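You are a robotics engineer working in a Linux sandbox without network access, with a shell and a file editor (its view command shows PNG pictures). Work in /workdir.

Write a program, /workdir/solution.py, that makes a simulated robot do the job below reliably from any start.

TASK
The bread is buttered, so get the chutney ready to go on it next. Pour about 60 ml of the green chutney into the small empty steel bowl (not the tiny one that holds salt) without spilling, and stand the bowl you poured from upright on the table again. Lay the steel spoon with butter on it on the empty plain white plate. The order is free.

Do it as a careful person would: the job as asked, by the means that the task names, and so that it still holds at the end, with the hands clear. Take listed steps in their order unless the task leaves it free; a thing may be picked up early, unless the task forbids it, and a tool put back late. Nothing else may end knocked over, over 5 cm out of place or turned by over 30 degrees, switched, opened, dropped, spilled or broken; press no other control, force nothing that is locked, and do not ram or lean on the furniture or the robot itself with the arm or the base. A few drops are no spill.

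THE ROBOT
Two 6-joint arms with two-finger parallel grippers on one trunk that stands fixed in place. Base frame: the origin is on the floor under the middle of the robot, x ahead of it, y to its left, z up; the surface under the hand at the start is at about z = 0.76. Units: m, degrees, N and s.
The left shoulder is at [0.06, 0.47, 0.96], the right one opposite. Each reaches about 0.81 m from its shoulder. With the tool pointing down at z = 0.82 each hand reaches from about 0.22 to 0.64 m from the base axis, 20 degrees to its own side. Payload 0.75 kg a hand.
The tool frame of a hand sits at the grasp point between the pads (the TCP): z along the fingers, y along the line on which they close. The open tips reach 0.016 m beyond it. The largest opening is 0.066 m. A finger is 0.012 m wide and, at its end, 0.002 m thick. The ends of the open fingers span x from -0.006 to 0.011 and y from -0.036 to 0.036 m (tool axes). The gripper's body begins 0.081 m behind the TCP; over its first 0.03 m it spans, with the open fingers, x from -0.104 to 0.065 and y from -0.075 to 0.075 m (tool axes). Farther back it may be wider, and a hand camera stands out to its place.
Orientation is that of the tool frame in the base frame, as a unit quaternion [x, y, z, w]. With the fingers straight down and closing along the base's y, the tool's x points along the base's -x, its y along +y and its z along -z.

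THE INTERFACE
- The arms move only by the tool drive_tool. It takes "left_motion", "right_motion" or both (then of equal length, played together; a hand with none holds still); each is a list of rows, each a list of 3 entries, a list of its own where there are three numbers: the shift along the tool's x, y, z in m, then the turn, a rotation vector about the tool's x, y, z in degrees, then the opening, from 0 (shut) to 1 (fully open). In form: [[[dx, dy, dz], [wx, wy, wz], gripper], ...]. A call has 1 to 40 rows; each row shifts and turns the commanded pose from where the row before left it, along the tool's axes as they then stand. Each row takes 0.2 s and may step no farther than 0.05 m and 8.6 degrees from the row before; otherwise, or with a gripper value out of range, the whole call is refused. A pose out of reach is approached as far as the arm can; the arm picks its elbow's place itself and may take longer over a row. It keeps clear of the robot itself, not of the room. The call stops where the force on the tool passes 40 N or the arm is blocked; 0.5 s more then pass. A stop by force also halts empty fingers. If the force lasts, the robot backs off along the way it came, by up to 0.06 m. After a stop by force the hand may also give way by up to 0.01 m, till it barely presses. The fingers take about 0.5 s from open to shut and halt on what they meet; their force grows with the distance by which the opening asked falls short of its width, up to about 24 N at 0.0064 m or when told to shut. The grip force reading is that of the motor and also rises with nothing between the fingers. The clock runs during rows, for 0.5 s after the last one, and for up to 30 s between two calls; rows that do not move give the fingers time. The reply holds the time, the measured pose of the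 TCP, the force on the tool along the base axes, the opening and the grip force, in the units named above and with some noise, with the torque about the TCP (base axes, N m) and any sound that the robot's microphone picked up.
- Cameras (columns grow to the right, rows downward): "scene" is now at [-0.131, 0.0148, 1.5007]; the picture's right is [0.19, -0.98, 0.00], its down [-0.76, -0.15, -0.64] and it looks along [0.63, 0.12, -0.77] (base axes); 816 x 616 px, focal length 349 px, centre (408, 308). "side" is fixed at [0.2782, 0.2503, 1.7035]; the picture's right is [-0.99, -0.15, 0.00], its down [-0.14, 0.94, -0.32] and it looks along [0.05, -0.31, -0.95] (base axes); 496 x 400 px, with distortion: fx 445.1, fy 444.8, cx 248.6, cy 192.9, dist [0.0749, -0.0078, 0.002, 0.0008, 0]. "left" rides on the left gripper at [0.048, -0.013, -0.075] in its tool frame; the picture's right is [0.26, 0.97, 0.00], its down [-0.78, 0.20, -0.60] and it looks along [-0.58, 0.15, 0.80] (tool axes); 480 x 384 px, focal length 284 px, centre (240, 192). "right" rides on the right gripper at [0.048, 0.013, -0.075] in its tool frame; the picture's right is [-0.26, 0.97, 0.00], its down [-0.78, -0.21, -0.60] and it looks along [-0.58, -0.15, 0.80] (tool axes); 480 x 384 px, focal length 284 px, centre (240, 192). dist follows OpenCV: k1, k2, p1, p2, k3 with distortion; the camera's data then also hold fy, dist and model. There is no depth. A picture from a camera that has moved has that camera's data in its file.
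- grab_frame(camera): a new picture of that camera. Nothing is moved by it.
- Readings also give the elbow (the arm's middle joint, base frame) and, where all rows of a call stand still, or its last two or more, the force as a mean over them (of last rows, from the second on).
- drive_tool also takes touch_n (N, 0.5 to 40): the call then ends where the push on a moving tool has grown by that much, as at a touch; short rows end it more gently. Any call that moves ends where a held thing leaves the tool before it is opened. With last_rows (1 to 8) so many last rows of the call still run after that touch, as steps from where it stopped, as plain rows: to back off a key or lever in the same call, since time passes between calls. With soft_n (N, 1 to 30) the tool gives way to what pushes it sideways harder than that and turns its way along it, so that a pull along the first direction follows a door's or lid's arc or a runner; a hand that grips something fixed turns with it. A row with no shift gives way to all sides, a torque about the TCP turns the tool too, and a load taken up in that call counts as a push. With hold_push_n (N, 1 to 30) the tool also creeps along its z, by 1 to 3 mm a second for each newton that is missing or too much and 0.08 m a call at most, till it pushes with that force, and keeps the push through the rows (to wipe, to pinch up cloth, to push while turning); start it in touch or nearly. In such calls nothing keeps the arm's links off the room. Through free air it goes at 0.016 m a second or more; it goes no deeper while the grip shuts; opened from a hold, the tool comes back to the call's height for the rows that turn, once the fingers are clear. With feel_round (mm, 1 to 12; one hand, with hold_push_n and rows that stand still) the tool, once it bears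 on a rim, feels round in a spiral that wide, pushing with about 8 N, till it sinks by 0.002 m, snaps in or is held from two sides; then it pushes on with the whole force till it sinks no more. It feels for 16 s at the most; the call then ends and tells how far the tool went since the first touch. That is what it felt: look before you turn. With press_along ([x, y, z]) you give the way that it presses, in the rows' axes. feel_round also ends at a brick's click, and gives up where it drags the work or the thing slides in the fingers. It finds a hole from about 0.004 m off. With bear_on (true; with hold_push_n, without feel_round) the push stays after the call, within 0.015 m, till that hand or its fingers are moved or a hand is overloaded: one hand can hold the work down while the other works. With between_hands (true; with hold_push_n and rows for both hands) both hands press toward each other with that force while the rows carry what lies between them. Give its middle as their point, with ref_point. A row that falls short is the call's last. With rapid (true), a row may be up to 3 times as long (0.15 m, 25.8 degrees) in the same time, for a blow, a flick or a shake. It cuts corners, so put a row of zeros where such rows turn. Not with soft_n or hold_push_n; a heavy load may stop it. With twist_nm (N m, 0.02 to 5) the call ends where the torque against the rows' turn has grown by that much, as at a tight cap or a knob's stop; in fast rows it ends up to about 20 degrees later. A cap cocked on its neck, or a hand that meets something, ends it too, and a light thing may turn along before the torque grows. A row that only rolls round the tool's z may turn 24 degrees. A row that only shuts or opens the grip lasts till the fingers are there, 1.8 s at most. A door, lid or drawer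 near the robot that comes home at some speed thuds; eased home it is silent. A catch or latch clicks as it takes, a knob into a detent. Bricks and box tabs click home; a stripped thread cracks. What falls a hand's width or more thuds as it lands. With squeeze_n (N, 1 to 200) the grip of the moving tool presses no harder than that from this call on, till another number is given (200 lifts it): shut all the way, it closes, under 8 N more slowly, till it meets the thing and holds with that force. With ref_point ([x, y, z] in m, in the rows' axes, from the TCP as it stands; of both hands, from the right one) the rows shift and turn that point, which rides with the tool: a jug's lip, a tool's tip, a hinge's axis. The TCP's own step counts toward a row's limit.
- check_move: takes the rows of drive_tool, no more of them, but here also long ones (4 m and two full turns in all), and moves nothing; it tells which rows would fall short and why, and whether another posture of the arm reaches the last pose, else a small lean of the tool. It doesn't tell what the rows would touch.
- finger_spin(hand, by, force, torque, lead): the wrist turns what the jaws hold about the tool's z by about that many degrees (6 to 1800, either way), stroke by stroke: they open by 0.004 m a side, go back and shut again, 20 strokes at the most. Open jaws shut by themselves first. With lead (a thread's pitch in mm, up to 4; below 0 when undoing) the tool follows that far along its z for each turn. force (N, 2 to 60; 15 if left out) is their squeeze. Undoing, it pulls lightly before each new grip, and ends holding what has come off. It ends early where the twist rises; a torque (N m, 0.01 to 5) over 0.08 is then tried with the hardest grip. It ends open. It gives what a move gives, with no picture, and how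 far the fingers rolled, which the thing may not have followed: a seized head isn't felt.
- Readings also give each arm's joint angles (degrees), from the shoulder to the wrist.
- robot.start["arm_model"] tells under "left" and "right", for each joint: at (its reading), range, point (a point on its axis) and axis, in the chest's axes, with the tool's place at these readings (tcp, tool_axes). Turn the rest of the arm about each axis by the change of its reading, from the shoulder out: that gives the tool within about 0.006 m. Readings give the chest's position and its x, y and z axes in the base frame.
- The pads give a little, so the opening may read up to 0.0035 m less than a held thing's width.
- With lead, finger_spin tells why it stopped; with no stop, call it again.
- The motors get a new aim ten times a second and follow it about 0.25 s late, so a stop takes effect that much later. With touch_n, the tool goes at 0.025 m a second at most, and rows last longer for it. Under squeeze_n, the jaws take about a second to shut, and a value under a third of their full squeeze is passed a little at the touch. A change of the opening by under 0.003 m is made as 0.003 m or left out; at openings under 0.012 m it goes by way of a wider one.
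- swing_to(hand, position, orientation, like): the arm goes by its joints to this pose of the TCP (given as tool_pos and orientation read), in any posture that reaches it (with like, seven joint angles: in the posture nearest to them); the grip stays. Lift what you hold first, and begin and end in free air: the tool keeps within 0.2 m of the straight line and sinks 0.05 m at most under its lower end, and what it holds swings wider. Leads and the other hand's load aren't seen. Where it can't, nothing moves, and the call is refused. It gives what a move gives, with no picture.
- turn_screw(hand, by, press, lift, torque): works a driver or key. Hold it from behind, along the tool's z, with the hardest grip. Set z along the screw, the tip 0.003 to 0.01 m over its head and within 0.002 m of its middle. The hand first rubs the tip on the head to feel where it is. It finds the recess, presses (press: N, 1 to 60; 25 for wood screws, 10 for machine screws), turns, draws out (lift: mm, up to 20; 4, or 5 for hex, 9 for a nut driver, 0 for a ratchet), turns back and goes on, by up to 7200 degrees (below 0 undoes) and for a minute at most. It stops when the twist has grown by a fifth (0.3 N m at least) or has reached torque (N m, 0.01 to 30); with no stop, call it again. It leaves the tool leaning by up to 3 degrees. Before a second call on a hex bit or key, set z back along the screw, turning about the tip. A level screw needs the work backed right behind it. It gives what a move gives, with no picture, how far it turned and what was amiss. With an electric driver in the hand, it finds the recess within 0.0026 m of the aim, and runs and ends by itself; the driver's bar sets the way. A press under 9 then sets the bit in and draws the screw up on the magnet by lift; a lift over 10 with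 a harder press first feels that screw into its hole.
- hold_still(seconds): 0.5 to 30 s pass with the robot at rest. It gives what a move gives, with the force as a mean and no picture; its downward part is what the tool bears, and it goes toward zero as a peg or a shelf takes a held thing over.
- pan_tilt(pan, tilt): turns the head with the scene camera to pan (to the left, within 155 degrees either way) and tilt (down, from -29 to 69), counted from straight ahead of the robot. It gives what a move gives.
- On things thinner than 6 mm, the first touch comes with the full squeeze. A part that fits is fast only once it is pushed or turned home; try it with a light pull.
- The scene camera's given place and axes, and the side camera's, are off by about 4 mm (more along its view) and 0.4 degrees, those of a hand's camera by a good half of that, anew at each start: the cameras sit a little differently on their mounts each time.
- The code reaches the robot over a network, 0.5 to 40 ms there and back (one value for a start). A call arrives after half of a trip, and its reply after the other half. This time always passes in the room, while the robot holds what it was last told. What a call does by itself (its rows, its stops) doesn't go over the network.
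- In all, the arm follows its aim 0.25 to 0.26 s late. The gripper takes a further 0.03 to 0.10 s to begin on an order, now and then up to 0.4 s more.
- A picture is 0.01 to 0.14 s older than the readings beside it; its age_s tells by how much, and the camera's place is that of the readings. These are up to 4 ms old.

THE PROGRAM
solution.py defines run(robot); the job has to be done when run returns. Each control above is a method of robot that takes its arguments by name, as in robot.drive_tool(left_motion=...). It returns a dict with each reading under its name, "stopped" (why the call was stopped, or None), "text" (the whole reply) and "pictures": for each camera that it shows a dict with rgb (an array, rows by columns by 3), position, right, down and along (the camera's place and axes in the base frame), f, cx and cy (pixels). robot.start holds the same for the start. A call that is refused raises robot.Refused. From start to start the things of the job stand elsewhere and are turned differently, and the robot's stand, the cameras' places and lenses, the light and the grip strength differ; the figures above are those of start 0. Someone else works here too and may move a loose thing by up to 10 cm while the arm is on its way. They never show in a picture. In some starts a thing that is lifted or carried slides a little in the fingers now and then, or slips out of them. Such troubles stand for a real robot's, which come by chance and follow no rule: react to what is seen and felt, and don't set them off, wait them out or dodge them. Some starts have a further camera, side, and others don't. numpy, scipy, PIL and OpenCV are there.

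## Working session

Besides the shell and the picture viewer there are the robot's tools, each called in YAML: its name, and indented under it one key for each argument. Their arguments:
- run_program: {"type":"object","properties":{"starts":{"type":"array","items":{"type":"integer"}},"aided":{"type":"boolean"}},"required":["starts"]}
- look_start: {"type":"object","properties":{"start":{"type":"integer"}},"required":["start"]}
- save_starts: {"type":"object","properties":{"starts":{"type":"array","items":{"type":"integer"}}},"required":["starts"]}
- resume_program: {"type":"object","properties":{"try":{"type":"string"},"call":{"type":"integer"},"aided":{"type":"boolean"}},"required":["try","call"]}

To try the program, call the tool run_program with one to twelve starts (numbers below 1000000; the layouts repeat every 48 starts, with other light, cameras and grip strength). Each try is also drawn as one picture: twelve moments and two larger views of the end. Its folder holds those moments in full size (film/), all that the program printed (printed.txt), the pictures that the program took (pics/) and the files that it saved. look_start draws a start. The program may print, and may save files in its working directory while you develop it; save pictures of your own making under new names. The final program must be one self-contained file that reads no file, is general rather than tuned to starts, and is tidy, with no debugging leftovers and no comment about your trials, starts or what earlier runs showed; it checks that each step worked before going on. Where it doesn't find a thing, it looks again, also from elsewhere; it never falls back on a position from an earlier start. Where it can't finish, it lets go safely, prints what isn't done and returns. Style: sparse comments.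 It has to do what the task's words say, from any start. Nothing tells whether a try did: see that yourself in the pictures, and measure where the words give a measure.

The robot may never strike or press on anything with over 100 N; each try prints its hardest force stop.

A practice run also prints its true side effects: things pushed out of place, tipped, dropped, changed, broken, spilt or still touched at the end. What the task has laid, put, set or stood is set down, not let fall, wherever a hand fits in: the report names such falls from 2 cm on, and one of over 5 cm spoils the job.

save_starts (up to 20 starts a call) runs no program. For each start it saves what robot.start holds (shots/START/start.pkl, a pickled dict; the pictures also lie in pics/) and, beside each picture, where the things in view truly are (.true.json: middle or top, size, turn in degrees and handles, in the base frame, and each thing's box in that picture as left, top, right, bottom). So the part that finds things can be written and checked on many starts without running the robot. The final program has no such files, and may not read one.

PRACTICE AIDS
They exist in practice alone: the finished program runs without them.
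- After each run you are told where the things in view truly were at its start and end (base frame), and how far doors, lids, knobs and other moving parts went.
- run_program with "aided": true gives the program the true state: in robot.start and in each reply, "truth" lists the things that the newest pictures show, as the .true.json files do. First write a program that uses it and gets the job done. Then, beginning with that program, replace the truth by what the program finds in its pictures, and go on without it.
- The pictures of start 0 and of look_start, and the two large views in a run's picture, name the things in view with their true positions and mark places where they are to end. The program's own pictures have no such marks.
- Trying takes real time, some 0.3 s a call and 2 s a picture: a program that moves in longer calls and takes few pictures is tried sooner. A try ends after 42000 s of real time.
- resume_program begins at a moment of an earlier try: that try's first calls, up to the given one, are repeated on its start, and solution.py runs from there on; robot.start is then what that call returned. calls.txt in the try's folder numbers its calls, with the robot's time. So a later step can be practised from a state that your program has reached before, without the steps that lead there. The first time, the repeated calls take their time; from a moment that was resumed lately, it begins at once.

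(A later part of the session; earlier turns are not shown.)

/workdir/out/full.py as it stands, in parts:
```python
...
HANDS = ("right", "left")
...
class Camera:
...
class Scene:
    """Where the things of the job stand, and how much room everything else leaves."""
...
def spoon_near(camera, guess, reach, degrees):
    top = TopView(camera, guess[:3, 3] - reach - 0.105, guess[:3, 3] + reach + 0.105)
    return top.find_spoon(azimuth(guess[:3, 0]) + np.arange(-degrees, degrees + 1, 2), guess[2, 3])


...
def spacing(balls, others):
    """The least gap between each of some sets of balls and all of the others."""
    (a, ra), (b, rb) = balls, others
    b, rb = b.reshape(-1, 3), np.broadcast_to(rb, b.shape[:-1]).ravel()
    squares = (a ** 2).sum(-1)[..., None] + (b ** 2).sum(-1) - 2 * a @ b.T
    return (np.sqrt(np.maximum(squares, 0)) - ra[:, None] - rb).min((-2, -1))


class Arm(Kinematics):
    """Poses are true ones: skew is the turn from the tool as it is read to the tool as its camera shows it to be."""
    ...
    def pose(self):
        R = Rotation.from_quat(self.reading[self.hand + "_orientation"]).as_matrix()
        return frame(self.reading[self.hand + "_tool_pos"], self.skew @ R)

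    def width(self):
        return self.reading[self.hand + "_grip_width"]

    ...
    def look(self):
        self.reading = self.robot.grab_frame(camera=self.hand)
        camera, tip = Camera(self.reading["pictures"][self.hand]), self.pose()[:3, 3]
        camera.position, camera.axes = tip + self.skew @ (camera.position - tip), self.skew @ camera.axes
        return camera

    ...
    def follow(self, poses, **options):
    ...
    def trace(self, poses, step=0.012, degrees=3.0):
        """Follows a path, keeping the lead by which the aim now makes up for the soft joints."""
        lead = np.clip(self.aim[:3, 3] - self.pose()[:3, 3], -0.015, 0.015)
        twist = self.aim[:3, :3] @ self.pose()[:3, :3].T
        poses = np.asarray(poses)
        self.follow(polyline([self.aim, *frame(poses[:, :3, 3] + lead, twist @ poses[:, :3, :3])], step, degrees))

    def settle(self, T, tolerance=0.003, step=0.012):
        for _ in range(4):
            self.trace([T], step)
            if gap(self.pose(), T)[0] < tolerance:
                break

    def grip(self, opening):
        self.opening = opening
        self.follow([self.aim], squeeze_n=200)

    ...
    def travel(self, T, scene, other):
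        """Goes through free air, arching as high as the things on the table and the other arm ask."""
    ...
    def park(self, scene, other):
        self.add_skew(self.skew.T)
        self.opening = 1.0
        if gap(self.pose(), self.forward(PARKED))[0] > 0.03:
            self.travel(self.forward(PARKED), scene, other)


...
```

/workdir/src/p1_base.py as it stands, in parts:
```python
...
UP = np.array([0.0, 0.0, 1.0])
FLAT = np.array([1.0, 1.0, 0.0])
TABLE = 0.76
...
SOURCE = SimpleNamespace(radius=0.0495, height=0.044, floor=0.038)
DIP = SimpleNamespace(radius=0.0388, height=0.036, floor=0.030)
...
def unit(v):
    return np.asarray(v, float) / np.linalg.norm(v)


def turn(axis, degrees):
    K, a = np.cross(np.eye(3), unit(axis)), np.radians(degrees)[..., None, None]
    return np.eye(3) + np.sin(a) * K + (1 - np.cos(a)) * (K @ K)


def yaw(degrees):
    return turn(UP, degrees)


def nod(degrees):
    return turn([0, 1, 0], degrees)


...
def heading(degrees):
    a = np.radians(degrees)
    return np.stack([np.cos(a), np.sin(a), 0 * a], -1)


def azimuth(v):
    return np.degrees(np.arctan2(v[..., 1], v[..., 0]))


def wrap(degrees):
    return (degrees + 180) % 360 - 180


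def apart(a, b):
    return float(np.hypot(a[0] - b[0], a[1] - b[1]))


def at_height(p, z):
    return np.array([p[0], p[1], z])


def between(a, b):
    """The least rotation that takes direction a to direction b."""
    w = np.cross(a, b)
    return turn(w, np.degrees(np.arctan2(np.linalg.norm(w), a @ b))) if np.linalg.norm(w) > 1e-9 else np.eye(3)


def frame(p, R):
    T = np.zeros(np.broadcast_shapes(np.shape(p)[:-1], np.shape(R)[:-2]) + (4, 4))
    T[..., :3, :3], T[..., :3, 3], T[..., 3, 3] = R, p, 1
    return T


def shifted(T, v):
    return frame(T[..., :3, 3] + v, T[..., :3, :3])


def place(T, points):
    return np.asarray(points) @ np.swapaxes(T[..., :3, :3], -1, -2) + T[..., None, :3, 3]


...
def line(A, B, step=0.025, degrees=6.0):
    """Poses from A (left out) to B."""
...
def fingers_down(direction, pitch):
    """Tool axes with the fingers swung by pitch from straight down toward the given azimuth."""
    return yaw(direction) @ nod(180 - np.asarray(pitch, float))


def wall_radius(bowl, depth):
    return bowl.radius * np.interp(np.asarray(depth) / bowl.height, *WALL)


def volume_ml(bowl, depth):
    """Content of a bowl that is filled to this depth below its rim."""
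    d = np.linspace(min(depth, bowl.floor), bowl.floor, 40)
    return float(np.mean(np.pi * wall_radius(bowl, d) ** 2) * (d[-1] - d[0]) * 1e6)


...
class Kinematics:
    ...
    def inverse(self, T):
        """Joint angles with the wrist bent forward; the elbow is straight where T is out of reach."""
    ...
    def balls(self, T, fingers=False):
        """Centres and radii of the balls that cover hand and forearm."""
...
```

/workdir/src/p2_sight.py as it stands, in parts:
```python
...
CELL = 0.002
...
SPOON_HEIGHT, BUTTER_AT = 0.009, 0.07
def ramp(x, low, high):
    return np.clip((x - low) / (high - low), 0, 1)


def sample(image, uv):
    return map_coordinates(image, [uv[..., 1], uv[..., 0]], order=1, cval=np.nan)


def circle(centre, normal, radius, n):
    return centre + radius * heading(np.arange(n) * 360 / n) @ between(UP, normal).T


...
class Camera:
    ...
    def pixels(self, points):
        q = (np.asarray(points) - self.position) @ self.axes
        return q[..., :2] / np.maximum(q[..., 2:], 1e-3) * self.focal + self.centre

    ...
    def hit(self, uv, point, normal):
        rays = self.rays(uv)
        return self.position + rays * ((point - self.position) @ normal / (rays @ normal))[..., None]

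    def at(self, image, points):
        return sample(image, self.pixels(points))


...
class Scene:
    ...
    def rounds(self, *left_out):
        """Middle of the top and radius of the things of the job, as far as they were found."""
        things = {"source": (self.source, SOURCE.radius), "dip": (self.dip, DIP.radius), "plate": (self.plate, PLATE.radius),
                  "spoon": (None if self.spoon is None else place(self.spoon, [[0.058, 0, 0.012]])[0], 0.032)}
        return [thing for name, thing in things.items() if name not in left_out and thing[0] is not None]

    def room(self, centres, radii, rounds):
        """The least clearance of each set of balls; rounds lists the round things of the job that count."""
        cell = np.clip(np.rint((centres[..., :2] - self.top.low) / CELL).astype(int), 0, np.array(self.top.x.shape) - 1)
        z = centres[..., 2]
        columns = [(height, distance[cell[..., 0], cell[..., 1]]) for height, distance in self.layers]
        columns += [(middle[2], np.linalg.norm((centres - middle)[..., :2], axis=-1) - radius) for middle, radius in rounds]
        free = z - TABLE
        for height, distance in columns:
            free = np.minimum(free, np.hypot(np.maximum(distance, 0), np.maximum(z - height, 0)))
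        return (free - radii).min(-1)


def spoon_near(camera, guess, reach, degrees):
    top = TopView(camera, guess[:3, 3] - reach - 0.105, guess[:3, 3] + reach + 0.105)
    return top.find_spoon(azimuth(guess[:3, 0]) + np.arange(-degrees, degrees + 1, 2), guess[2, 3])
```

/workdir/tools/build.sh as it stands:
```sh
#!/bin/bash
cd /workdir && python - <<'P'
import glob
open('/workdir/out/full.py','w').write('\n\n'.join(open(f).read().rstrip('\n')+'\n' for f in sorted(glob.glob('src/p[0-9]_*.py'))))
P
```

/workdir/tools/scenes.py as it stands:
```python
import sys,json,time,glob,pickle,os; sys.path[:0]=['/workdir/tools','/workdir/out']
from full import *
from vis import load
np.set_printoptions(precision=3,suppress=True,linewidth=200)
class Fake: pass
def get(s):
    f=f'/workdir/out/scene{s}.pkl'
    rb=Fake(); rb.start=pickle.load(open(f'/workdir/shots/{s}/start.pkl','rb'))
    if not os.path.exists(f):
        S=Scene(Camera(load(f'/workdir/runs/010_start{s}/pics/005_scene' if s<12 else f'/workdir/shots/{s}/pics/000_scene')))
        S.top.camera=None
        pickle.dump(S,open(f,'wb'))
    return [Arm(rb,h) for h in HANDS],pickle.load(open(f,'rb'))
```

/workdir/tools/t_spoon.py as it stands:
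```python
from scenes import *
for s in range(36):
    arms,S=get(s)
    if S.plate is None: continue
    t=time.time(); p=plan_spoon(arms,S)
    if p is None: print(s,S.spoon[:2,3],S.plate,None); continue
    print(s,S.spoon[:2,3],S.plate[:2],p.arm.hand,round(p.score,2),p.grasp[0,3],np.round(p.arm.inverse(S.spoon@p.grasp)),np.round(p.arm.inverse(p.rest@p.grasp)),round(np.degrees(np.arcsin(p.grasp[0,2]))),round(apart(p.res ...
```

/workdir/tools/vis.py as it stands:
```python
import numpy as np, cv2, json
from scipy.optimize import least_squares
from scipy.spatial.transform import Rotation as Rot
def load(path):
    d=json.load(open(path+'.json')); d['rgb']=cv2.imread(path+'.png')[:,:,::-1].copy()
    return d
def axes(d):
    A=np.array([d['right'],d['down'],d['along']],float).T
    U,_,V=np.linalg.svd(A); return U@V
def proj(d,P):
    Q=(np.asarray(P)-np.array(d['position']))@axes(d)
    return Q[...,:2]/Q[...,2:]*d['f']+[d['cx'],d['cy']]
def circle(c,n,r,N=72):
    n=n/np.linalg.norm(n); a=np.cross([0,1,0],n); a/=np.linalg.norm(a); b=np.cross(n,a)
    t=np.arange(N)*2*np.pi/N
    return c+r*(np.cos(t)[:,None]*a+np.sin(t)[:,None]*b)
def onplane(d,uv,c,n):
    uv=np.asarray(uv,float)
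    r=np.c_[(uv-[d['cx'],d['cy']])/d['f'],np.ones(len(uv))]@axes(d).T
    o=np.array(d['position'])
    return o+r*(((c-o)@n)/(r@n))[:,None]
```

```bash
cd /workdir && python - <<'E'
s=open('/workdir/src/p2_sight.py').read()
i=s.index('    def room(self, centres, radii, rounds):'); j=s.index('def spoon_near')
s=s[:i]+'''    def columns(self, points, rounds):
        """The top of each obstacle and the points' distance from it along the table."""
        cell = np.clip(np.rint((points[..., :2] - self.top.low) / CELL).astype(int), 0, np.array(self.top.x.shape) - 1)
        return ([(height, distance[cell[..., 0], cell[..., 1]]) for height, distance in self.layers]
                + [(middle[2], np.linalg.norm((points - middle)[..., :2], axis=-1) - radius) for middle, radius in rounds])

    def bare(self, points, rounds):
        """How far the table is bare around each point."""
        return np.min([distance for _, distance in self.columns(points, rounds)] + [points[..., 0] - 0.25], 0)

    def room(self, centres, radii, rounds):
        """The least clearance of each set of balls."""
        free = centres[..., 2] - TABLE
        for height, distance in self.columns(centres, rounds):
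            free = np.minimum(free, np.hypot(np.maximum(distance, 0), np.maximum(centres[..., 2] - height, 0)))
        return (free - radii).min(-1)


'''+s[j:]+'''

def hidden(eyes, points, balls):
    """For each eye and point, whether one of the balls is in between."""
    centres, radii = balls
    sights = points - eyes[:, None]
    length = np.linalg.norm(sights, axis=-1, keepdims=True)
    to_ball = centres - eyes[:, None]
    along = sights / length @ np.swapaxes(to_ball, -1, -2)
    return (((to_ball ** 2).sum(-1)[:, None] - along ** 2 < radii ** 2) & (along > 0) & (along < length)).any(-1)


def poured_ml(camera, rim, in_the_way=None):
    """The chutney in the steel bowl, from the line on its far wall where the dull mirror image meets the brighter surface."""
    angles = np.linspace(-60, 60, 49)
    depths = np.arange(0.002, DIP.floor + 0.003, 0.0004)
    wall = (rim + wall_radius(DIP, depths)[:, None, None] * heading(azimuth(rim - camera.position) + angles)
            - depths[:, None, None] * UP)
    seen = np.linalg.norm(camera.hit(camera.pixels(wall), rim, UP) - rim, axis=-1) < 0.9 * DIP.radius
    if in_the_way is not None:
        seen &= ~hidden(camera.position[None], wall.reshape(-1, 3), in_the_way).reshape(seen.shape)
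    green = ramp(np.nan_to_num(camera.at(camera.green, wall)), 0.06, 0.16)
    if (green * seen).sum() < 0.05 * seen.sum():
        return 0.0
    glow = np.log(np.nan_to_num(camera.at(camera.rgb[..., 1] - 0.5 * camera.rgb[..., 2], wall)).clip(0) + 10)
    step = np.clip(glow[6:] - glow[:-6], 0, 0.3) * green[6:] * seen[6:] * seen[:-6]
    step = cv2.GaussianBlur(step, (1, 0), 0, sigmaY=1.2)
    rows, columns = np.arange(len(step))[:, None], np.arange(len(angles))
    lines = np.array([np.nan_to_num(sample(step, np.stack(np.broadcast_arrays(columns, rows + slope * np.sin(np.radians(angles))), -1))).mean(1)
                      for slope in range(-12, 13, 2)])
    print('level strength', round(lines.max(), 3), 'depth', round(depths[3 + lines.max(0).argmax()], 4), 'slope', lines.max(1).argmax() - 6, 'seen', round(seen.mean(), 2))  #D
    return volume_ml(DIP, depths[3 + lines.max(0).argmax()]) if lines.max() > 0.03 else None
'''
open('/workdir/src/p2_sight.py','w').write(s)
E
cat > src/p4_plan.py <<'E'
# ---------------------------------------------------------------- planning

SPOON_LIFT, PLATE_WELL = 0.055, 0.009
GRIP_DEPTH, BOWL_HOVER = 0.016, 0.07
# The lip's height over the other bowl's rim against the tilt, and how far it stays short of that bowl's middle.
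LIP_HEIGHT, LIP_BACK = ([0, 30, 50, 60, 75], [0.062, 0.046, 0.03, 0.025, 0.022]), 0.008
MOST_TILT = 100
BOWL_BALLS = (np.vstack([0.028 * heading(np.arange(8) * 45) - 0.022 * UP, 0.042 * heading(np.arange(14) * 360 / 14) - 0.008 * UP]),
              np.r_[np.full(8, 0.022), np.full(14, 0.009)])
SPOTS = np.array([[x, y, TABLE] for x in np.arange(0.3, 0.57, 0.02) for y in np.arange(-0.16, 0.17, 0.02)])


def merit(arm, scene, poses, rounds):
    """Zero where a pose leaves plenty of joint range and room, minus infinity where it leaves too little."""
    ease = arm.ease(poses)
    room = scene.room(*arm.balls(poses), rounds)
    score = -3 * (1 - ramp(ease, 0, 14)) ** 2 - 3 * (1 - ramp(room, 0.005, 0.035)) ** 2
    return np.where((ease > 0) & (room > 0.005), score, -np.inf)


def merit_from_above(arm, scene, poses, rounds, height):
    return np.minimum(merit(arm, scene, poses, rounds), merit(arm, scene, shifted(poses, height * UP), rounds))


def ranked(scores, n):
    """The indices of the n best finite scores."""
    order = np.argsort(-scores, axis=None)[:n]
    return [np.unravel_index(i, scores.shape) for i in order if np.isfinite(scores.flat[i])]


def best_of(plans):
    return max((plan for plan in plans if plan), key=lambda plan: plan.score, default=None)


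def spoon_grasps():
    """Tool poses in the spoon's frame with the fingertips just clear of the table, and what speaks against each."""
    grasps, costs = [], []
    for along, facing, pitch in itertools.product((-0.005, -0.022, -0.038), (0, 180), range(-40, 41, 10)):
        reach = 0.016 * np.cos(np.radians(pitch)) + 0.006 * abs(np.sin(np.radians(pitch)))
        grasps.append(frame([along, 0, reach + 0.001 - SPOON_HEIGHT], fingers_down(facing, pitch)))
        costs.append((pitch / 50) ** 2 + abs(along + 0.012) * 20)
    return np.array(grasps), np.array(costs)


def rests_on_plate(arm, plate):
    """Poses of the spoon with its bowl in the well of the plate and its handle on the rim, and what speaks against each."""
    rests, costs = [], []
    for direction, nearer in itertools.product(range(0, 360, 10), (0, 0.012, 0.024)):
        middle = plate - 0.012 * heading(direction) + nearer * unit((arm.shoulder - plate) * FLAT)
        rests.append(frame(at_height(middle, TABLE + PLATE_WELL + SPOON_HEIGHT + 0.004), yaw(direction) @ nod(4)))
        costs.append(nearer * 50)
    return np.array(rests), np.array(costs)


def spoon_handling(arm, scene, rests):
    """A score for each rest of the spoon and each grasp."""
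    return merit_from_above(arm, scene, rests[..., None, :, :] @ spoon_grasps()[0], scene.rounds(), SPOON_LIFT)


def plan_spoon_move(arm, scene, rests, costs):
    grasps, grasp_costs = spoon_grasps()
    fingers = scene.bare(place(scene.spoon @ grasps, [[0, -0.024, 0], [0, 0.024, 0]]), scene.rounds("spoon", "plate")).min(-1)
    scores = (spoon_handling(arm, scene, scene.spoon) + spoon_handling(arm, scene, rests)
              - grasp_costs - costs[:, None] - 4 * (1 - ramp(fingers, 0, 0.012)))
    for r, g in ranked(scores, 30):
        carry = shifted(line(scene.spoon @ grasps[g], rests[r] @ grasps[g]), SPOON_LIFT * UP)
        if np.isfinite(merit(arm, scene, carry, scene.rounds())).all():
            return SimpleNamespace(score=scores[r, g], arm=arm, grasp=grasps[g], rest=rests[r])
    return None


def plan_spoon_relay(giver, taker, scene):
    """One hand lays the spoon on a bare spot from where the other one gets it to the plate."""
    rests = frame(SPOTS[:, None] + SPOON_HEIGHT * UP, yaw(np.arange(0, 360, 20))).reshape(-1, 4, 4)
    outline = [[-0.085, 0, 0], [-0.05, 0, 0], [-0.02, -0.018, 0], [-0.02, 0.018, 0], [0.02, 0, 0], [0.055, 0, 0], [0.08, 0, 0]]
    bare = scene.bare(place(rests, outline), scene.rounds("spoon")).min(-1)
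    rests, bare = rests[bare > 0.028], bare[bare > 0.028]
    if not len(rests):
        return None
    on_plate, costs = rests_on_plate(taker, scene.plate)
    onward = (spoon_handling(taker, scene, on_plate) - costs[:, None]).max(0) - spoon_grasps()[1]
    onward = (spoon_handling(taker, scene, rests) + onward).max(1)
    return plan_spoon_move(giver, scene, rests, 2 * (1 - ramp(bare, 0.028, 0.05)) - onward)


def plan_spoon(arms, scene):
    return (best_of(plan_spoon_move(arm, scene, *rests_on_plate(arm, scene.plate)) for arm in arms)
            or best_of(plan_spoon_relay(giver, taker, scene) for giver, taker in (arms, arms[::-1])))


def rim_grasps():
    """Pinches of the rim in the bowl's frame, which has x toward the lip. They lean so that the bowl hangs level."""
    grasps, costs = [], []
    for (pitch, lean, cost), side in itertools.product(((15, 14, 0), (30, 20, 1.5)), (-1, 1)):
        R = turn([1, 0, 0], -side * lean) @ fingers_down(0, pitch)
        tip, inside = R @ [0.006, 0, 0.016], R[:, 2] * GRIP_DEPTH / -R[2, 2]
        pinch = frame([0.6 * inside[0] - tip[0], side * 0.047 + inside[1] - tip[1], -GRIP_DEPTH - tip[2]], R)
        for lip in range(0, 181, 15):
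            grasps.append(frame(np.zeros(3), yaw(side * lip)) @ pinch)
            costs.append(cost + (90 - abs(lip - 90)) / 45)
    return np.array(grasps), np.array(costs)


def bowl_balls(poses):
    return place(poses, BOWL_BALLS[0]), BOWL_BALLS[1]


def joined(*sets):
    return np.concatenate([centres for centres, _ in sets], -2), np.concatenate([radii for _, radii in sets])


def pouring(dip, direction, tilt, raised=0.0):
    """The pose of the chutney bowl with its lip over the other bowl."""
    R = yaw(direction) @ nod(tilt)
    lip = dip - LIP_BACK * heading(direction) + np.multiply.outer(np.interp(tilt, *LIP_HEIGHT) + raised, UP)
    return frame(lip - SOURCE.radius * R[..., 0], R)


def beside(dip, direction):
    """The chutney bowl standing next to the other one, turned for pouring."""
    return frame(at_height(dip - (DIP.radius + SOURCE.radius + 0.035) * heading(direction), TABLE + SOURCE.height), yaw(direction))


def carry_path(arm, scene, grasp, start, end):
    """Poses of the upright bowl, round the other bowl and as low as the table allows, with a score."""
    s = np.linspace(0, 1, 13)
    a, b = start[:3, 3] - scene.dip, end[:3, 3] - scene.dip
    reach = np.interp(s, [0, 1], [apart(a, [0, 0]), apart(b, [0, 0])])
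    middles = scene.dip * FLAT + reach[:, None] * heading(azimuth(a) + s * wrap(azimuth(b) - azimuth(a))) + start[2, 3] * UP
    turned = wrap(azimuth(end[:3, 0]) - azimuth(start[:3, 0]))
    for lift, cost in ((0.024, 0), (0.06, 1.5)):
        path = frame(middles + lift * UP, yaw(azimuth(start[:3, 0]) + s * turned))
        score = merit(arm, scene, path @ grasp, scene.rounds("source")).min()
        if np.isfinite(score) and scene.room(*bowl_balls(path[2:]), scene.rounds("source")).min() > 0.018:
            return path, score / 2 - cost - 4 * np.linalg.norm(np.diff(middles, axis=0), axis=1).sum()
    return None, -np.inf


def picking(arm, scene, source, directions):
    """A score for each rim grasp and each direction of the lip."""
    poses = frame(source[..., None, None, :], yaw(directions)) @ rim_grasps()[0][:, None]
    fingers = scene.room(place(poses, [[0, -0.024, -0.01], [0, 0.024, -0.01]]), 0.012, scene.rounds("source"))
    return merit_from_above(arm, scene, poses, scene.rounds("source"), BOWL_HOVER) - 5 * (1 - ramp(fingers, 0, 0.015))


def lookouts(arm, scene):
    """Poses from which this hand's camera sees the empty bowl between its fingertips, with a score for each."""
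    direction, slope, distance, roll = np.reshape(np.meshgrid(
        np.arange(0, 360, 15), (34, 42, 50, 58), (0.19, 0.23, 0.28, 0.34), np.arange(-135, 136, 45)), (4, -1))
    view = yaw(direction) @ nod(90 + slope)
    R = view @ yaw(roll) @ between(unit(0.016 * UP - arm.lens), UP)
    poses = frame(scene.dip + 0.015 * UP - distance[:, None] * view[..., 2] - R @ arm.lens, R)
    score = merit(arm, scene, poses, scene.rounds()) - 14 * (distance - 0.19) - ((slope - 44) / 14) ** 2 - abs(roll) / 200
    score[scene.room(*arm.balls(poses, fingers=True), scene.rounds()) < 0.03] = -np.inf
    best = [i for i, in ranked(score, 300)]
    return poses[best], score[best]


def watching(eye, poses, arm, grasp, dip, direction, carried):
    """How well the pour is seen from each lookout of the other hand, which has to keep out of its way."""
    bowls = pouring(dip, direction, np.array([20, 50, 75, MOST_TILT]))
    lenses = place(poses, [eye.lens])[:, 0]
    passed = np.concatenate([carried, bowls])
    free = spacing(eye.balls(poses, fingers=True), joined(arm.balls(passed @ grasp), bowl_balls(passed)))
    wall = dip - 0.012 * UP + 0.034 * heading(azimuth(dip - lenses)[:, None] + np.linspace(-55, 55, 9))
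    level = 1 - np.mean([hidden(lenses, wall, joined(arm.balls(bowl @ grasp), bowl_balls(shifted(bowl, -0.008 * UP))))
                         for bowl in bowls[1:3]], (0, 2))
    rim = []
    for bowl in bowls[:3]:
        points = circle(bowl[:3, 3], bowl[:3, 2], SOURCE.radius, 12)
        toward = lenses - bowl[:3, 3]
        facing = toward @ bowl[:3, 2] / np.linalg.norm(toward, axis=1)
        rim.append(ramp(facing, 0.2, 0.55) * (1 - hidden(lenses, points, arm.balls(bowl @ grasp)).mean(1)))
    rim = np.min(rim, 0)
    score = -5 * (1 - level) - 3 * (1 - rim) - 2 * (1 - ramp(free, 0.025, 0.05))
    return np.where((free > 0.025) & (level > 0.5) & (rim > 0.4), score, -np.inf)


def pour_scores(arm, scene, directions):
    """A score for each rim grasp and each direction of pouring."""
    grasps, costs = rim_grasps()
    bowls = pouring(scene.dip, directions[:, None], np.array([0, 25, 50, 75, MOST_TILT]))
    room = scene.room(*bowl_balls(bowls), scene.rounds("source", "dip")).min(-1)
    scores = merit(arm, scene, bowls @ grasps[:, None, None], scene.rounds("source")).min(-1)
    return np.where(room > 0.015, scores - costs[:, None], -np.inf)


def plan_pour(arm, eye, scene, source):
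    directions = np.arange(0, 360, 15)
    picks = picking(arm, scene, source, directions)[:, None] - abs(wrap(directions - directions[:, None])) / 90
    scores = pour_scores(arm, scene, directions) + picks.max(-1)
    poses, views = lookouts(eye, scene)
    plans = []
    for g, d in ranked(scores, 40 if len(poses) else 0):
        if plans and best_of(plans).score > scores[g, d] + views[0] - 1:
            break
        grasp, start = rim_grasps()[0][g], frame(source, yaw(directions[picks[g, d].argmax()]))
        path, carrying = carry_path(arm, scene, grasp, start, beside(scene.dip, directions[d]))
        if path is None:
            continue
        sight = views + watching(eye, poses, arm, grasp, scene.dip, directions[d], path[::4])
        if np.isfinite(sight.max()):
            plans.append(SimpleNamespace(score=scores[g, d] + carrying + sight.max(), arm=arm, grasp=grasp, start=start, path=path,
                                         direction=directions[d], eye=eye, lookout=poses[sight.argmax()]))
            plans[-1].parts = np.round([scores[g, d], carrying, views[sight.argmax()], sight.max() - views[sight.argmax()], g], 1)  #D
    return best_of(plans)


def plan_bowl_relay(giver, taker, scene):
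    """One hand stands the chutney bowl on a bare spot from where the other one can pour it."""
    directions = np.arange(0, 360, 15)
    spots = SPOTS + SOURCE.height * UP
    spots = spots[scene.bare(spots, scene.rounds("source")) > SOURCE.radius + 0.025]
    spots = spots[np.linalg.norm(spots - scene.source, axis=1) > 0.03]
    if not len(spots) or not np.isfinite(pour_scores(taker, scene, directions).max()):
        return None
    grasps, costs = rim_grasps()
    plain = costs == 0
    give, take = (picking(arm, scene, spots, directions)[:, plain] for arm in (giver, taker))
    picks = picking(giver, scene, scene.source, directions)[plain, None] - abs(wrap(directions - directions[:, None])) / 90
    scores = give + picks.max(-1) + take.max((1, 2), keepdims=True)
    scores -= 2 * (1 - ramp(scene.bare(spots, scene.rounds("source")) - SOURCE.radius, 0.025, 0.05))[:, None, None]
    tried = set()
    for s, g, d in ranked(scores, 400):
        start, end = frame(scene.source, yaw(directions[picks[g, d].argmax()])), frame(spots[s], yaw(directions[d]))
        path, _ = carry_path(giver, scene, grasps[plain][g], start, end)
        if path is None or s in tried or len(tried) > 5:
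            continue
        tried.add(s)
        onward = plan_pour(taker, giver, scene, spots[s])
        if onward:
            return SimpleNamespace(score=scores[s, g, d] + onward.score, arm=giver, grasp=grasps[plain][g], start=start, path=path, eye=None)
    return None


def plan_chutney(arms, scene):
    pairs = (arms, arms[::-1])
    return (best_of(plan_pour(arm, eye, scene, scene.source) for arm, eye in pairs)
            or best_of(plan_bowl_relay(giver, taker, scene) for giver, taker in pairs))
E
tools/build.sh; cat > tools/t_pour.py <<'E'
from scenes import *
np.set_printoptions(precision=2,suppress=True,linewidth=250)
for s in (map(int,sys.argv[1:]) if sys.argv[1:] else range(36)):
    arms,S=get(s)
    t=time.time(); p=plan_chutney(arms,S); t=round(time.time()-t,1)
    if p is None: print(s,S.source[:2],S.dip[:2],None,t); continue
    if p.eye is None: print(s,S.source[:2],S.dip[:2],'relay',p.arm.hand,p.path[-1,:3,3],round(p.score,1),t); continue
    v=S.dip-place(p.lookout,[p.eye.lens])[0]
    print(s,S.source[:2],S.dip[:2],p.arm.hand,round(p.score,1),p.parts,'dir',p.direction,'pick',round(azimuth(p.start[:3,0])),'q75',np.round(p.arm.inverse(pouring(S.dip,p.direction,75)@p.grasp)),'view',round(azimuth(v)),round(np.degrees(np.arcsin(-unit(v)[2]))),round(np.linalg.norm(v),2),t)
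E
cd tools; python t_spoon.py | grep -v score | sed -n '22,24p;28,31p'; python t_pour.py
```

```text
21 [ 0.303 -0.173] [0.36 0.22] right -4.7 -0.038 [  34.   21.  143.  120.   30. -159.] [65. 58. 55.  5. 31. -8.] 40 0.036 0.1
22 [ 0.351 -0.129] [0.394 0.264] left -6.22 -0.005 [-56.  64.  47. -40.  48.  70.] [ -49.   36.  105.   46.   65. -139.] -40 0.012 0.1
24 [ 0.299 -0.183] [0.35 0.21] right -4.48 -0.038 [  32.   20.  145.  120.   31. -160.] [66. 57. 56.  5. 31. -7.] 40 0.024 0.1
28 [ 0.349 -0.181] [0.41  0.216] right -5.14 -0.038 [  27.   23.  136.  105.   30. -148.] [64. 62. 45. -4. 36.  6.] 40 0.036 0.1
29 [ 0.351 -0.133] [0.41 0.26] right -1.96 -0.005 [ 49.  34.  98.   0.  48. -27.] [ 51.  29. 107.  -0.  44. 131.] 0 0.43 1.2
30 [ 0.359 -0.143] [0.416 0.254] right -1.92 -0.005 [ 47.  33.  98.   0.  48. -29.] [ 49.  31. 104.  -0.  46. 109.] 0 0.421 1.4
31 [ 0.313 -0.133] [0.37  0.258] left -3.31 -0.005 [-62.  63.  44. -25.  52.  54.] [ -48.   30.  110.   39.   58. -135.] -30 0.012 0.1
0 [ 0.48 -0.19] [0.55 0.  ] right -8.8 [-5.3 -2.1 -1.4  0.  34. ] dir 135 pick 150 q75 [ 57.  56.  58. -88.  63.  66.] view -75 45 0.24 0.2
1 [ 0.46 -0.17] [0.6  0.03] None 2.5
2 [ 0.44 -0.17] [ 0.58 -0.01] None 1.3
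3 [ 0.49 -0.25] [ 0.49 -0.01] right -8.1 [-4.  -3.1 -1.   0.  34. ] dir 135 pick 75 q75 [ 62.  47.  77. -91.  67.  77.] view -75 45 0.24 0.5
4 [ 0.42 -0.15] [0.54 0.01] relay right [ 0.44 -0.06  0.83] -11.0 2.2
5 [ 0.53 -0.27] [ 0.6  -0.01] None 0.2
6 [ 0.45 -0.21] [ 0.49 -0.08] right -4.2 [-1.3 -1.5 -1.4  0.   9. ] dir 135 pick 135 q75 [ 59.  46.  80. -83.  77.  87.] view -90 45 0.24 0.6
7 [ 0.47 -0.3 ] [ 0.56 -0.14] None 1.5
8 [ 0.51 -0.27] [0.51 0.  ] right -8.5 [-4.6 -2.9 -1.   0.  34. ] dir 135 pick 75 q75 [ 60.  52.  67. -89.  65.  71.] view -75 45 0.24 0.3
9 [ 0.48 -0.27] [ 0.48 -0.04] right -6.4 [-3.8 -1.6 -1.   0.  34. ] dir 135 pick 75 q75 [ 61.  44.  85. -93.  66.  81.] view -75 45 0.24 0.5
10 [ 0.5  -0.32] [ 0.54 -0.06] right -10.2 [-5.  -3.2 -2.   0.  34. ] dir 120 pick 75 q75 [ 56.  53.  66. -84.  75.  71.] view -105 44 0.29 0.4
11 [ 0.46 -0.28] [0.56 0.03] relay right [ 0.46 -0.04  0.83] -10.6 1.5
12 [ 0.5  -0.18] [0.59 0.01] None 0.2
13 [ 0.47 -0.26] [ 0.52 -0.02] right -5.6 [-3.7 -0.9 -1.1  0.  34. ] dir 135 pick 180 q75 [ 58.  49.  73. -92.  64.  74.] view -75 45 0.24 0.3
14 [ 0.48 -0.29] [0.61 0.09] relay right [ 0.52 -0.    0.83] -13.8 1.1
15 [ 0.53 -0.14] [0.53 0.  ] right -6.2 [-4.5 -0.6 -1.1  0.  34. ] dir 135 pick 150 q75 [ 58.  54.  63. -89.  63.  69.] view -75 45 0.24 0.2
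16 [ 0.55 -0.24] [0.58 0.  ] None 0.5
17 [ 0.43 -0.24] [0.46 0.02] right -8.7 [-5.4 -2.3 -1.   0.  10. ] dir 150 pick 150 q75 [ 66.  54.  71. -91.  75.  99.] view -75 45 0.24 0.4
18 [ 0.46 -0.15] [0.54 0.13] relay right [ 0.5  -0.    0.83] -10.5 4.3
19 [ 0.53 -0.22] [0.54 0.03] None 2.2
20 [ 0.44 -0.27] [0.57 0.07] None 2.6
21 [ 0.49 -0.14] [0.52 0.06] relay right [ 0.46 -0.04  0.83] -12.3 1.7
22 [ 0.53 -0.22] [0.5  0.03] right -9.8 [-5.9 -3.2 -0.6 -0.2 35. ] dir 150 pick 90 q75 [  61.   52.   76. -108.   61.   97.] view -75 45 0.24 0.2
23 [ 0.49 -0.15] [0.56 0.09] relay right [ 0.48 -0.02  0.83] -11.0 1.4
24 [ 0.49 -0.21] [0.58 0.  ] None 0.2
25 [ 0.53 -0.19] [0.54 0.16] relay right [ 0.48 -0.    0.83] -10.4 2.3
26 [ 0.46 -0.07] [0.56 0.06] None 2.5
27 [ 0.53 -0.24] [0.54 0.05] None 2.9
28 [ 0.55 -0.27] [0.59 0.03] None 0.8
29 [ 0.53 -0.18] [0.58 0.01] None 0.6
30 [ 0.56 -0.14] [0.61 0.07] None 1.3
31 [ 0.43 -0.22] [0.54 0.05] relay right [ 0.46 -0.06  0.83] -12.3 1.4
32 [ 0.46 -0.27] [0.54 0.13] relay right [ 0.48 -0.    0.83] -10.2 1.5
33 [ 0.56 -0.26] [ 0.59 -0.06] None 0.4
34 [ 0.48 -0.13] [0.5 0.1] relay right [ 0.48 -0.04  0.83] -10.0 1.7
35 [ 0.42 -0.25] [ 0.46 -0.12] right -4.6 [-2.1 -0.5 -2.1  0.   9. ] dir 120 pick 90 q75 [ 61.  46.  81. -73.  90.  90.] view -105 36 0.29 0.6
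```

```bash
cd /workdir/tools && cat > t_why.py <<'E'
from scenes import *
np.set_printoptions(precision=2,suppress=True,linewidth=250)
D=np.arange(0,360,15)
for s in map(int,sys.argv[1:]):
    arms,S=get(s)
    for arm,eye in (arms,arms[::-1]):
        sc=pour_scores(arm,S,D); poses,views=lookouts(eye,S)
        print(s,arm.hand,'L',round(apart(S.dip,arm.shoulder),3),'az',round(azimuth(S.dip-arm.shoulder)),'n',np.isfinite(sc).sum(),'lookouts',len(poses),views[:1])
        G=rim_grasps()[0]
        for g,d in ranked(sc,3):
            B=pouring(S.dip,D[d],np.array([0,25,50,75,100]))
            print('   g',g//13,'lip',g%13*15,'dir',D[d],round(sc[g,d],1),'ease',arm.ease(B@G[g]),'room',S.room(*arm.balls(B@G[g]),S.rounds('source'))*100,'beside',arm.ease(beside(S.dip,D[d])@G[g]).round(1),arm.inverse(B@G[g])[[0,2,4]].round())
E
python t_why.py 1 2 7 5 | tr -d '\n' | sed 's/   g/\n   g/g; s/\([0-9]* \(left\|right\) L\)/\n\1/g'
```

```text
1 right L 0.735 az 43 n 0 lookouts 300 [-0.25]
1 left L 0.698 az -39 n 2 lookouts 300 [-0.37]
   g 3 lip 120 dir 225 -5.7 ease [0.35 5.57 8.3  8.01 1.56] room [ 9.59 10.61  9.29  7.69  4.75] beside -12.2 [[-28.  58.  41. -14.  48. -12.] [-44.  52.  57.  63.  43. -55.] [-55.  67.  50. 110.  71. -62.]]
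   g 2 lip 135 dir 60 -6.4 ease [ 3.62  8.69 11.28 10.61  0.82] room [10.15 10.06  8.43  6.66  1.58] beside -4.4 [[ -48.   55.   47.    3.   42.   31.] [ -33.   52.   63.  -80.   44.   82.] [ -25.   68.   57. -122.   76.   85.]]
2 right L 0.696 az 41 n 2 lookouts 300 [-0.25]
   g 3 lip 135 dir 300 -4.6 ease [ 3.16  9.02 12.19 11.92  2.4 ] room [10.15 10.06  8.43  6.66  4.64] beside -6.8 [[ 50.  55.  46.  -5.  43. -28.] [ 36.  51.  64.  81.  42. -83.] [ 27.  67.  60. 124.  75. -88.]]
   g 2 lip 120 dir 135 -5.7 ease [2.54 6.49 8.34 7.36 0.41] room [4.58 8.06 9.29 7.69 4.6 ] beside -4.4 [[  30.   56.   45.   13.   45.   14.] [  46.   52.   57.  -63.   45.   56.] [  57.   69.   48. -108.   73.   60.]]
2 left L 0.712 az -43 n 0 lookouts 300 [-0.25]
7 right L 0.6 az 34 n 40 lookouts 276 [-0.7]
   g 1 lip 150 dir 285 -0.7 ease [13.43 20.08 24.38 24.74 13.26] room [10.5  10.44  8.71  6.65  4.12] beside 6.8 [[  44.   42.   67.   -5.   51.  -30.] [  26.   37.   89.   79.   46.  -96.] [  16.   56.   87.  116.   90. -113.]]
   g 1 lip 135 dir 285 -1.3 ease [ 9.58 17.4  22.78 24.84 16.67] room [10.67 10.82  9.35  7.43  2.75] beside 0.8 [[ 46.  46.  59. -11.  57. -11.] [ 28.  36.  86.  69.  42. -72.] [ 15.  52.  88. 113.  85. -96.]]
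   g 1 lip 150 dir 270 -1.5 ease [ 6.7  18.62 22.46 29.   17.72] room [10.5  10.44  8.71  6.65  4.12] beside -14.3 [[  45.   49.   53.  -11.   60.  -13.] [  31.   35.   93.   91.   30.  -97.] [  21.   51.   99.  133.   86. -125.]]
7 left L 0.784 az -51 n 0 lookouts 300 [-0.02]
5 right L 0.712 az 41 n 0 lookouts 300 [-0.25]
5 left L 0.72 az -41 n 0 lookouts 300 [-0.25]
```

```bash
cd /workdir && python - <<'E'
s=open('/workdir/src/p4_plan.py').read()
i=s.index('def pouring('); j=s.index('def picking(')
s=s[:i]+'''def pouring(arm, dip, direction, tilt):
    """The pose of the chutney bowl with its lip over the other bowl. Until it can flow it stays nearer to the arm."""
    R = yaw(direction) @ nod(tilt)
    lip = (dip - LIP_BACK * heading(direction) + np.multiply.outer(np.interp(tilt, *LIP_HEIGHT), UP)
           + np.multiply.outer(np.interp(tilt, *LIP_SHORT), unit((arm.shoulder - dip) * FLAT)))
    return frame(lip - SOURCE.radius * R[..., 0], R)


def carry_path(arm, scene, grasp, start, end):
    """Poses of the upright bowl, just over the table where that is bare, with a score."""
    path = np.concatenate([start[None], line(start, end, 0.01, 4)])
    crowded = scene.bare(path[:, :3, 3], scene.rounds("source")) < SOURCE.radius + 0.03
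    way = np.linalg.norm((path[:, None, :3, 3] - path[crowded, :3, 3]) * FLAT, axis=-1).min(1, initial=1)
    path[:, 2, 3] = TABLE + SOURCE.height + np.clip(CARRY_HIGH - 2 * way, CARRY_LOW, None)
    score = merit(arm, scene, path @ grasp, scene.rounds("source")).min()
    if not np.isfinite(score) or scene.room(*bowl_balls(path), scene.rounds("source")).min() < 0.008:
        return None, -np.inf
    return path, score / 2 - (3 + 5 * crowded.mean()) * apart(start[:3, 3], end[:3, 3])


'''+s[j:]
s=s.replace('''# The lip's height over the other bowl's rim against the tilt, and how far it stays short of that bowl's middle.
LIP_HEIGHT, LIP_BACK = ([0, 30, 50, 60, 75], [0.062, 0.046, 0.03, 0.025, 0.022]), 0.008
MOST_TILT = 100''','''CARRY_LOW, CARRY_HIGH = 0.022, 0.064
# Against the tilt: the lip's height over the other bowl's rim, and how far it is held toward the shoulder.
LIP_HEIGHT = ([0, 20, 35, 50, 60, 75], [0.072, 0.06, 0.046, 0.032, 0.026, 0.022])
LIP_SHORT = ([0, 20, 40], [0.04, 0.016, 0])
LIP_BACK, MOST_TILT = 0.008, 92''')
s=s.replace("bowls = pouring(dip, direction, np.array([20, 50","bowls = pouring(arm, dip, direction, np.array([20, 50")
s=s.replace("pouring(scene.dip, directions[:, None], np.array([0, 25, 50, 75, MOST_TILT]))","pouring(arm, scene.dip, directions[:, None], np.array([0, 20, 40, 65, MOST_TILT]))")
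s=s.replace("beside(scene.dip, directions[d])","pouring(arm, scene.dip, directions[d], 0)")
open('/workdir/src/p4_plan.py','w').write(s)
E
sed -i 's/pouring(S.dip/pouring(p.arm,S.dip/' tools/t_pour.py; tools/build.sh; cd tools; python t_pour.py
```

```text
0 [ 0.48 -0.19] [0.55 0.  ] right -4.7 [-2.8 -0.9 -1.   0.  35. ] dir 150 pick 165 q75 [  54.   52.   75. -113.   56.   99.] view -60 45 0.24 0.4
1 [ 0.46 -0.17] [0.6  0.03] relay right [ 0.48 -0.04  0.83] -7.4 1.9
2 [ 0.44 -0.17] [ 0.58 -0.01] right -5.3 [-3.  -1.2 -1.   0.  35. ] dir 150 pick 165 q75 [  50.   54.   71. -116.   52.   99.] view -60 45 0.24 0.3
3 [ 0.49 -0.25] [ 0.49 -0.01] right -3.2 [-1.3 -0.8 -1.   0.  10. ] dir 150 pick 105 q75 [ 62.  50.  78. -95.  71. 104.] view -75 45 0.24 0.7
4 [ 0.42 -0.15] [0.54 0.01] right -5.0 [-2.4 -1.5 -1.2  0.  10. ] dir 150 pick 150 q75 [ 58.  58.  61. -93.  67.  94.] view -75 45 0.24 0.8
5 [ 0.53 -0.27] [ 0.6  -0.01] right -7.6 [-4.5 -2.1 -1.1  0.  35. ] dir 150 pick 90 q75 [  49.   57.   65. -114.   50.   96.] view -60 45 0.24 0.3
6 [ 0.45 -0.21] [ 0.49 -0.08] right -2.5 [-0.7 -0.7 -1.1  0.  10. ] dir 150 pick 150 q75 [  57.   43.   94. -101.   69.  113.] view -75 45 0.24 0.5
7 [ 0.47 -0.3 ] [ 0.56 -0.14] right -3.8 [-1.2 -0.7 -1.8  0.  13. ] dir 135 pick 135 q75 [ 49.  44.  82. -71.  64. -58.] view -90 44 0.29 0.6
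8 [ 0.51 -0.27] [0.51 0.  ] right -3.9 [-1.9 -1.  -1.   0.  10. ] dir 150 pick 120 q75 [ 60.  55.  69. -94.  70.  98.] view -75 45 0.24 0.4
9 [ 0.48 -0.27] [ 0.48 -0.04] right -2.7 [-0.8 -0.8 -1.   0.  10. ] dir 150 pick 150 q75 [ 61.  47.  86. -97.  71. 108.] view -75 45 0.24 0.8
10 [ 0.5  -0.32] [ 0.54 -0.06] right -3.5 [-1.2 -1.  -1.3  0.  10. ] dir 150 pick 105 q75 [  54.   48.   83. -101.   66.  107.] view -75 45 0.24 0.7
11 [ 0.46 -0.28] [0.56 0.03] right -6.9 [-4.5 -1.4 -1.   0.  35. ] dir 150 pick 90 q75 [  55.   58.   63. -109.   55.   92.] view -60 45 0.24 0.3
12 [ 0.5  -0.18] [0.59 0.01] right -8.0 [-4.3 -1.7 -2.   0.  35. ] dir 150 pick 165 q75 [  51.   59.   61. -111.   51.   92.] view -60 44 0.29 0.2
13 [ 0.47 -0.26] [ 0.52 -0.02] right -3.0 [-1.  -1.  -1.1  0.  10. ] dir 150 pick 150 q75 [ 58.  52.  74. -96.  68. 102.] view -75 45 0.24 0.4
14 [ 0.48 -0.29] [0.61 0.09] relay right [ 0.52 -0.    0.83] -8.2 1.4
15 [ 0.53 -0.14] [0.53 0.  ] right -3.7 [-1.8 -0.8 -1.1  0.  10. ] dir 150 pick 150 q75 [ 58.  56.  65. -94.  68.  96.] view -75 45 0.24 0.3
16 [ 0.55 -0.24] [0.58 0.  ] right -6.1 [-3.8 -1.2 -1.   0.  35. ] dir 150 pick 90 q75 [  51.   56.   67. -113.   52.   96.] view -60 45 0.24 0.2
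17 [ 0.43 -0.24] [0.46 0.02] right -3.3 [-1.2 -1.1 -1.   0.  10. ] dir 165 pick 150 q75 [  63.   47.   84. -106.   61.  109.] view -60 45 0.24 0.7
18 [ 0.46 -0.15] [0.54 0.13] relay right [ 0.48 -0.    0.83] -4.8 2.4
19 [ 0.53 -0.22] [0.54 0.03] right -5.2 [-3.2 -0.9 -1.   0.  35. ] dir 150 pick 150 q75 [  57.   55.   68. -109.   57.   94.] view -60 45 0.24 0.3
20 [ 0.44 -0.27] [0.57 0.07] relay right [ 0.48 -0.04  0.83] -6.2 1.7
21 [ 0.49 -0.14] [0.52 0.06] right -6.5 [-4.3 -1.3 -0.6 -0.3 35. ] dir 150 pick 105 q75 [  60.   58.   62. -105.   58.   90.] view -75 45 0.24 0.2
22 [ 0.53 -0.22] [0.5  0.03] right -5.8 [-2.8 -1.9 -1.   0.   9. ] dir 150 pick 90 q75 [ 63.  57.  58. -85.  68.  74.] view -75 45 0.24 0.7
23 [ 0.49 -0.15] [0.56 0.09] relay right [ 0.48 -0.02  0.83] -5.8 1.7
24 [ 0.49 -0.21] [0.58 0.  ] None 0.2
25 [ 0.53 -0.19] [0.54 0.16] relay right [ 0.48 -0.    0.83] -4.8 2.6
26 [ 0.46 -0.07] [0.56 0.06] left -6.1 [-2.6 -1.5 -2.   0.  48. ] dir 225 pick -135 q75 [-53.  51.  78. 104.  67. -97.] view 90 44 0.29 0.9
27 [ 0.53 -0.24] [0.54 0.05] right -6.9 [-4.4 -1.6 -0.7 -0.3 35. ] dir 150 pick 90 q75 [  58.   58.   63. -107.   57.   91.] view -75 45 0.24 0.3
28 [ 0.55 -0.27] [0.59 0.03] right -9.3 [-5.4 -2.9 -1.   0.  35. ] dir 150 pick 90 q75 [  53.   61.   56. -108.   52.   88.] view -60 45 0.24 0.2
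29 [ 0.53 -0.18] [0.58 0.01] relay right [ 0.48 -0.06  0.87] -9.6 0.9
30 [ 0.56 -0.14] [0.61 0.07] relay right [ 0.5  -0.02  0.87] -8.8 1.1
31 [ 0.43 -0.22] [0.54 0.05] right -7.1 [-4.8 -1.4 -0.7 -0.3 35. ] dir 150 pick 105 q75 [  58.   60.   60. -106.   56.   89.] view -75 45 0.24 0.2
32 [ 0.46 -0.27] [0.54 0.13] relay right [ 0.48 -0.    0.83] -4.9 2.1
33 [ 0.56 -0.26] [ 0.59 -0.06] right -5.2 [-2.3 -1.4 -1.5  0.  10. ] dir 150 pick 105 q75 [  50.   53.   73. -101.   61.  102.] view -75 45 0.24 0.7
34 [ 0.48 -0.13] [0.5 0.1] right -8.0 [-5.5 -1.7 -0.8  0.  34. ] dir 150 pick 150 q75 [ 62.  62.  47. -88.  54.  59.] view -75 45 0.24 0.2
35 [ 0.42 -0.25] [ 0.46 -0.12] right -2.7 [-0.6 -0.8 -1.3  0.  11. ] dir 165 pick 165 q75 [  54.   38.  116. -123.   71.  147.] view -60 45 0.24 0.8
```

```bash
cd /workdir && cat > src/e9.py <<'E'
def run(robot):
    np.set_printoptions(precision=4,suppress=True,linewidth=200)
    arms=[Arm(robot,h) for h in HANDS]
    for a,o in (arms,arms[::-1]): a.park(None,o)
    robot.pan_tilt(pan=0,tilt=52); S=Scene(Camera(robot.grab_frame(camera='scene')['pictures']['scene']))
    p=plan_spoon(arms,S); a=p.arm; o=arms[a is arms[0]]
    pick=S.spoon@p.grasp
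    a.travel(shifted(pick,SPOON_LIFT*UP),S,o)
    seen=spoon_near(a.look(),S.spoon,.035,12)
    if seen is not None:
        print('seen',(np.linalg.inv(S.spoon)@seen)[:3,3],azimuth(seen[:3,0])); pick=shifted(pick,S.spoon[:3,1]*(np.linalg.inv(S.spoon)@seen)[1,3])
    a.opening=.65
    def say(t,T): print(t,a.reading['time_s'],'pose',(a.pose()-T)[:3,3]*1e3,'aim',(a.aim-T)[:3,3]*1e3,a.reading[a.hand+'_wrist_force'],a.width())
    a.settle(shifted(pick,.02*UP)); say('above',pick)
    a.look()
    for k in range(11):
        a.follow([shifted(a.aim,-.004*UP)]); say(k,pick)
    a.follow(line(a.aim,shifted(a.aim,.04*UP),.01)); say('up',pick)
    a.settle(shifted(pick,.012*UP)); say('above',pick)
    r=robot.drive_tool(**{a.hand+'_motion':[[[0,0,0],[0,0,0],a.opening]]*10},hold_push_n=2,press_along=(a.pose()[:3,:3].T@-UP).tolist())
    print(r['text'][:300],r['stopped']); a.reading=r; say('push',pick)
    a.aim=a.pose()
    a.grip(0); say('shut',pick); a.look()
    a.trace([shifted(a.pose(),.02*UP)],.006); say('lift',pick)
    put=p.rest@p.grasp
    a.settle(shifted(pick,SPOON_LIFT*UP)); say('lift',pick); a.look()
    a.trace([shifted(put,SPOON_LIFT*UP)],.02,5); say('over',put); a.look(); robot.grab_frame(camera='scene')
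    a.settle(shifted(put,.014*UP)); say('above',put)
    r=robot.drive_tool(**{a.hand+'_motion':[[[0,0,0],[0,0,0],a.opening]]*10},hold_push_n=2,press_along=(a.pose()[:3,:3].T@-UP).tolist())
    a.reading=r; say('push',put); a.aim=a.pose(); a.look()
    a.grip(.5); a.trace([shifted(a.pose(),.06*UP)]); a.look()
    a.park(S,o); robot.grab_frame(camera='scene')
E
cat out/full.py src/e9.py > solution.py
```

```text
(no output)
```

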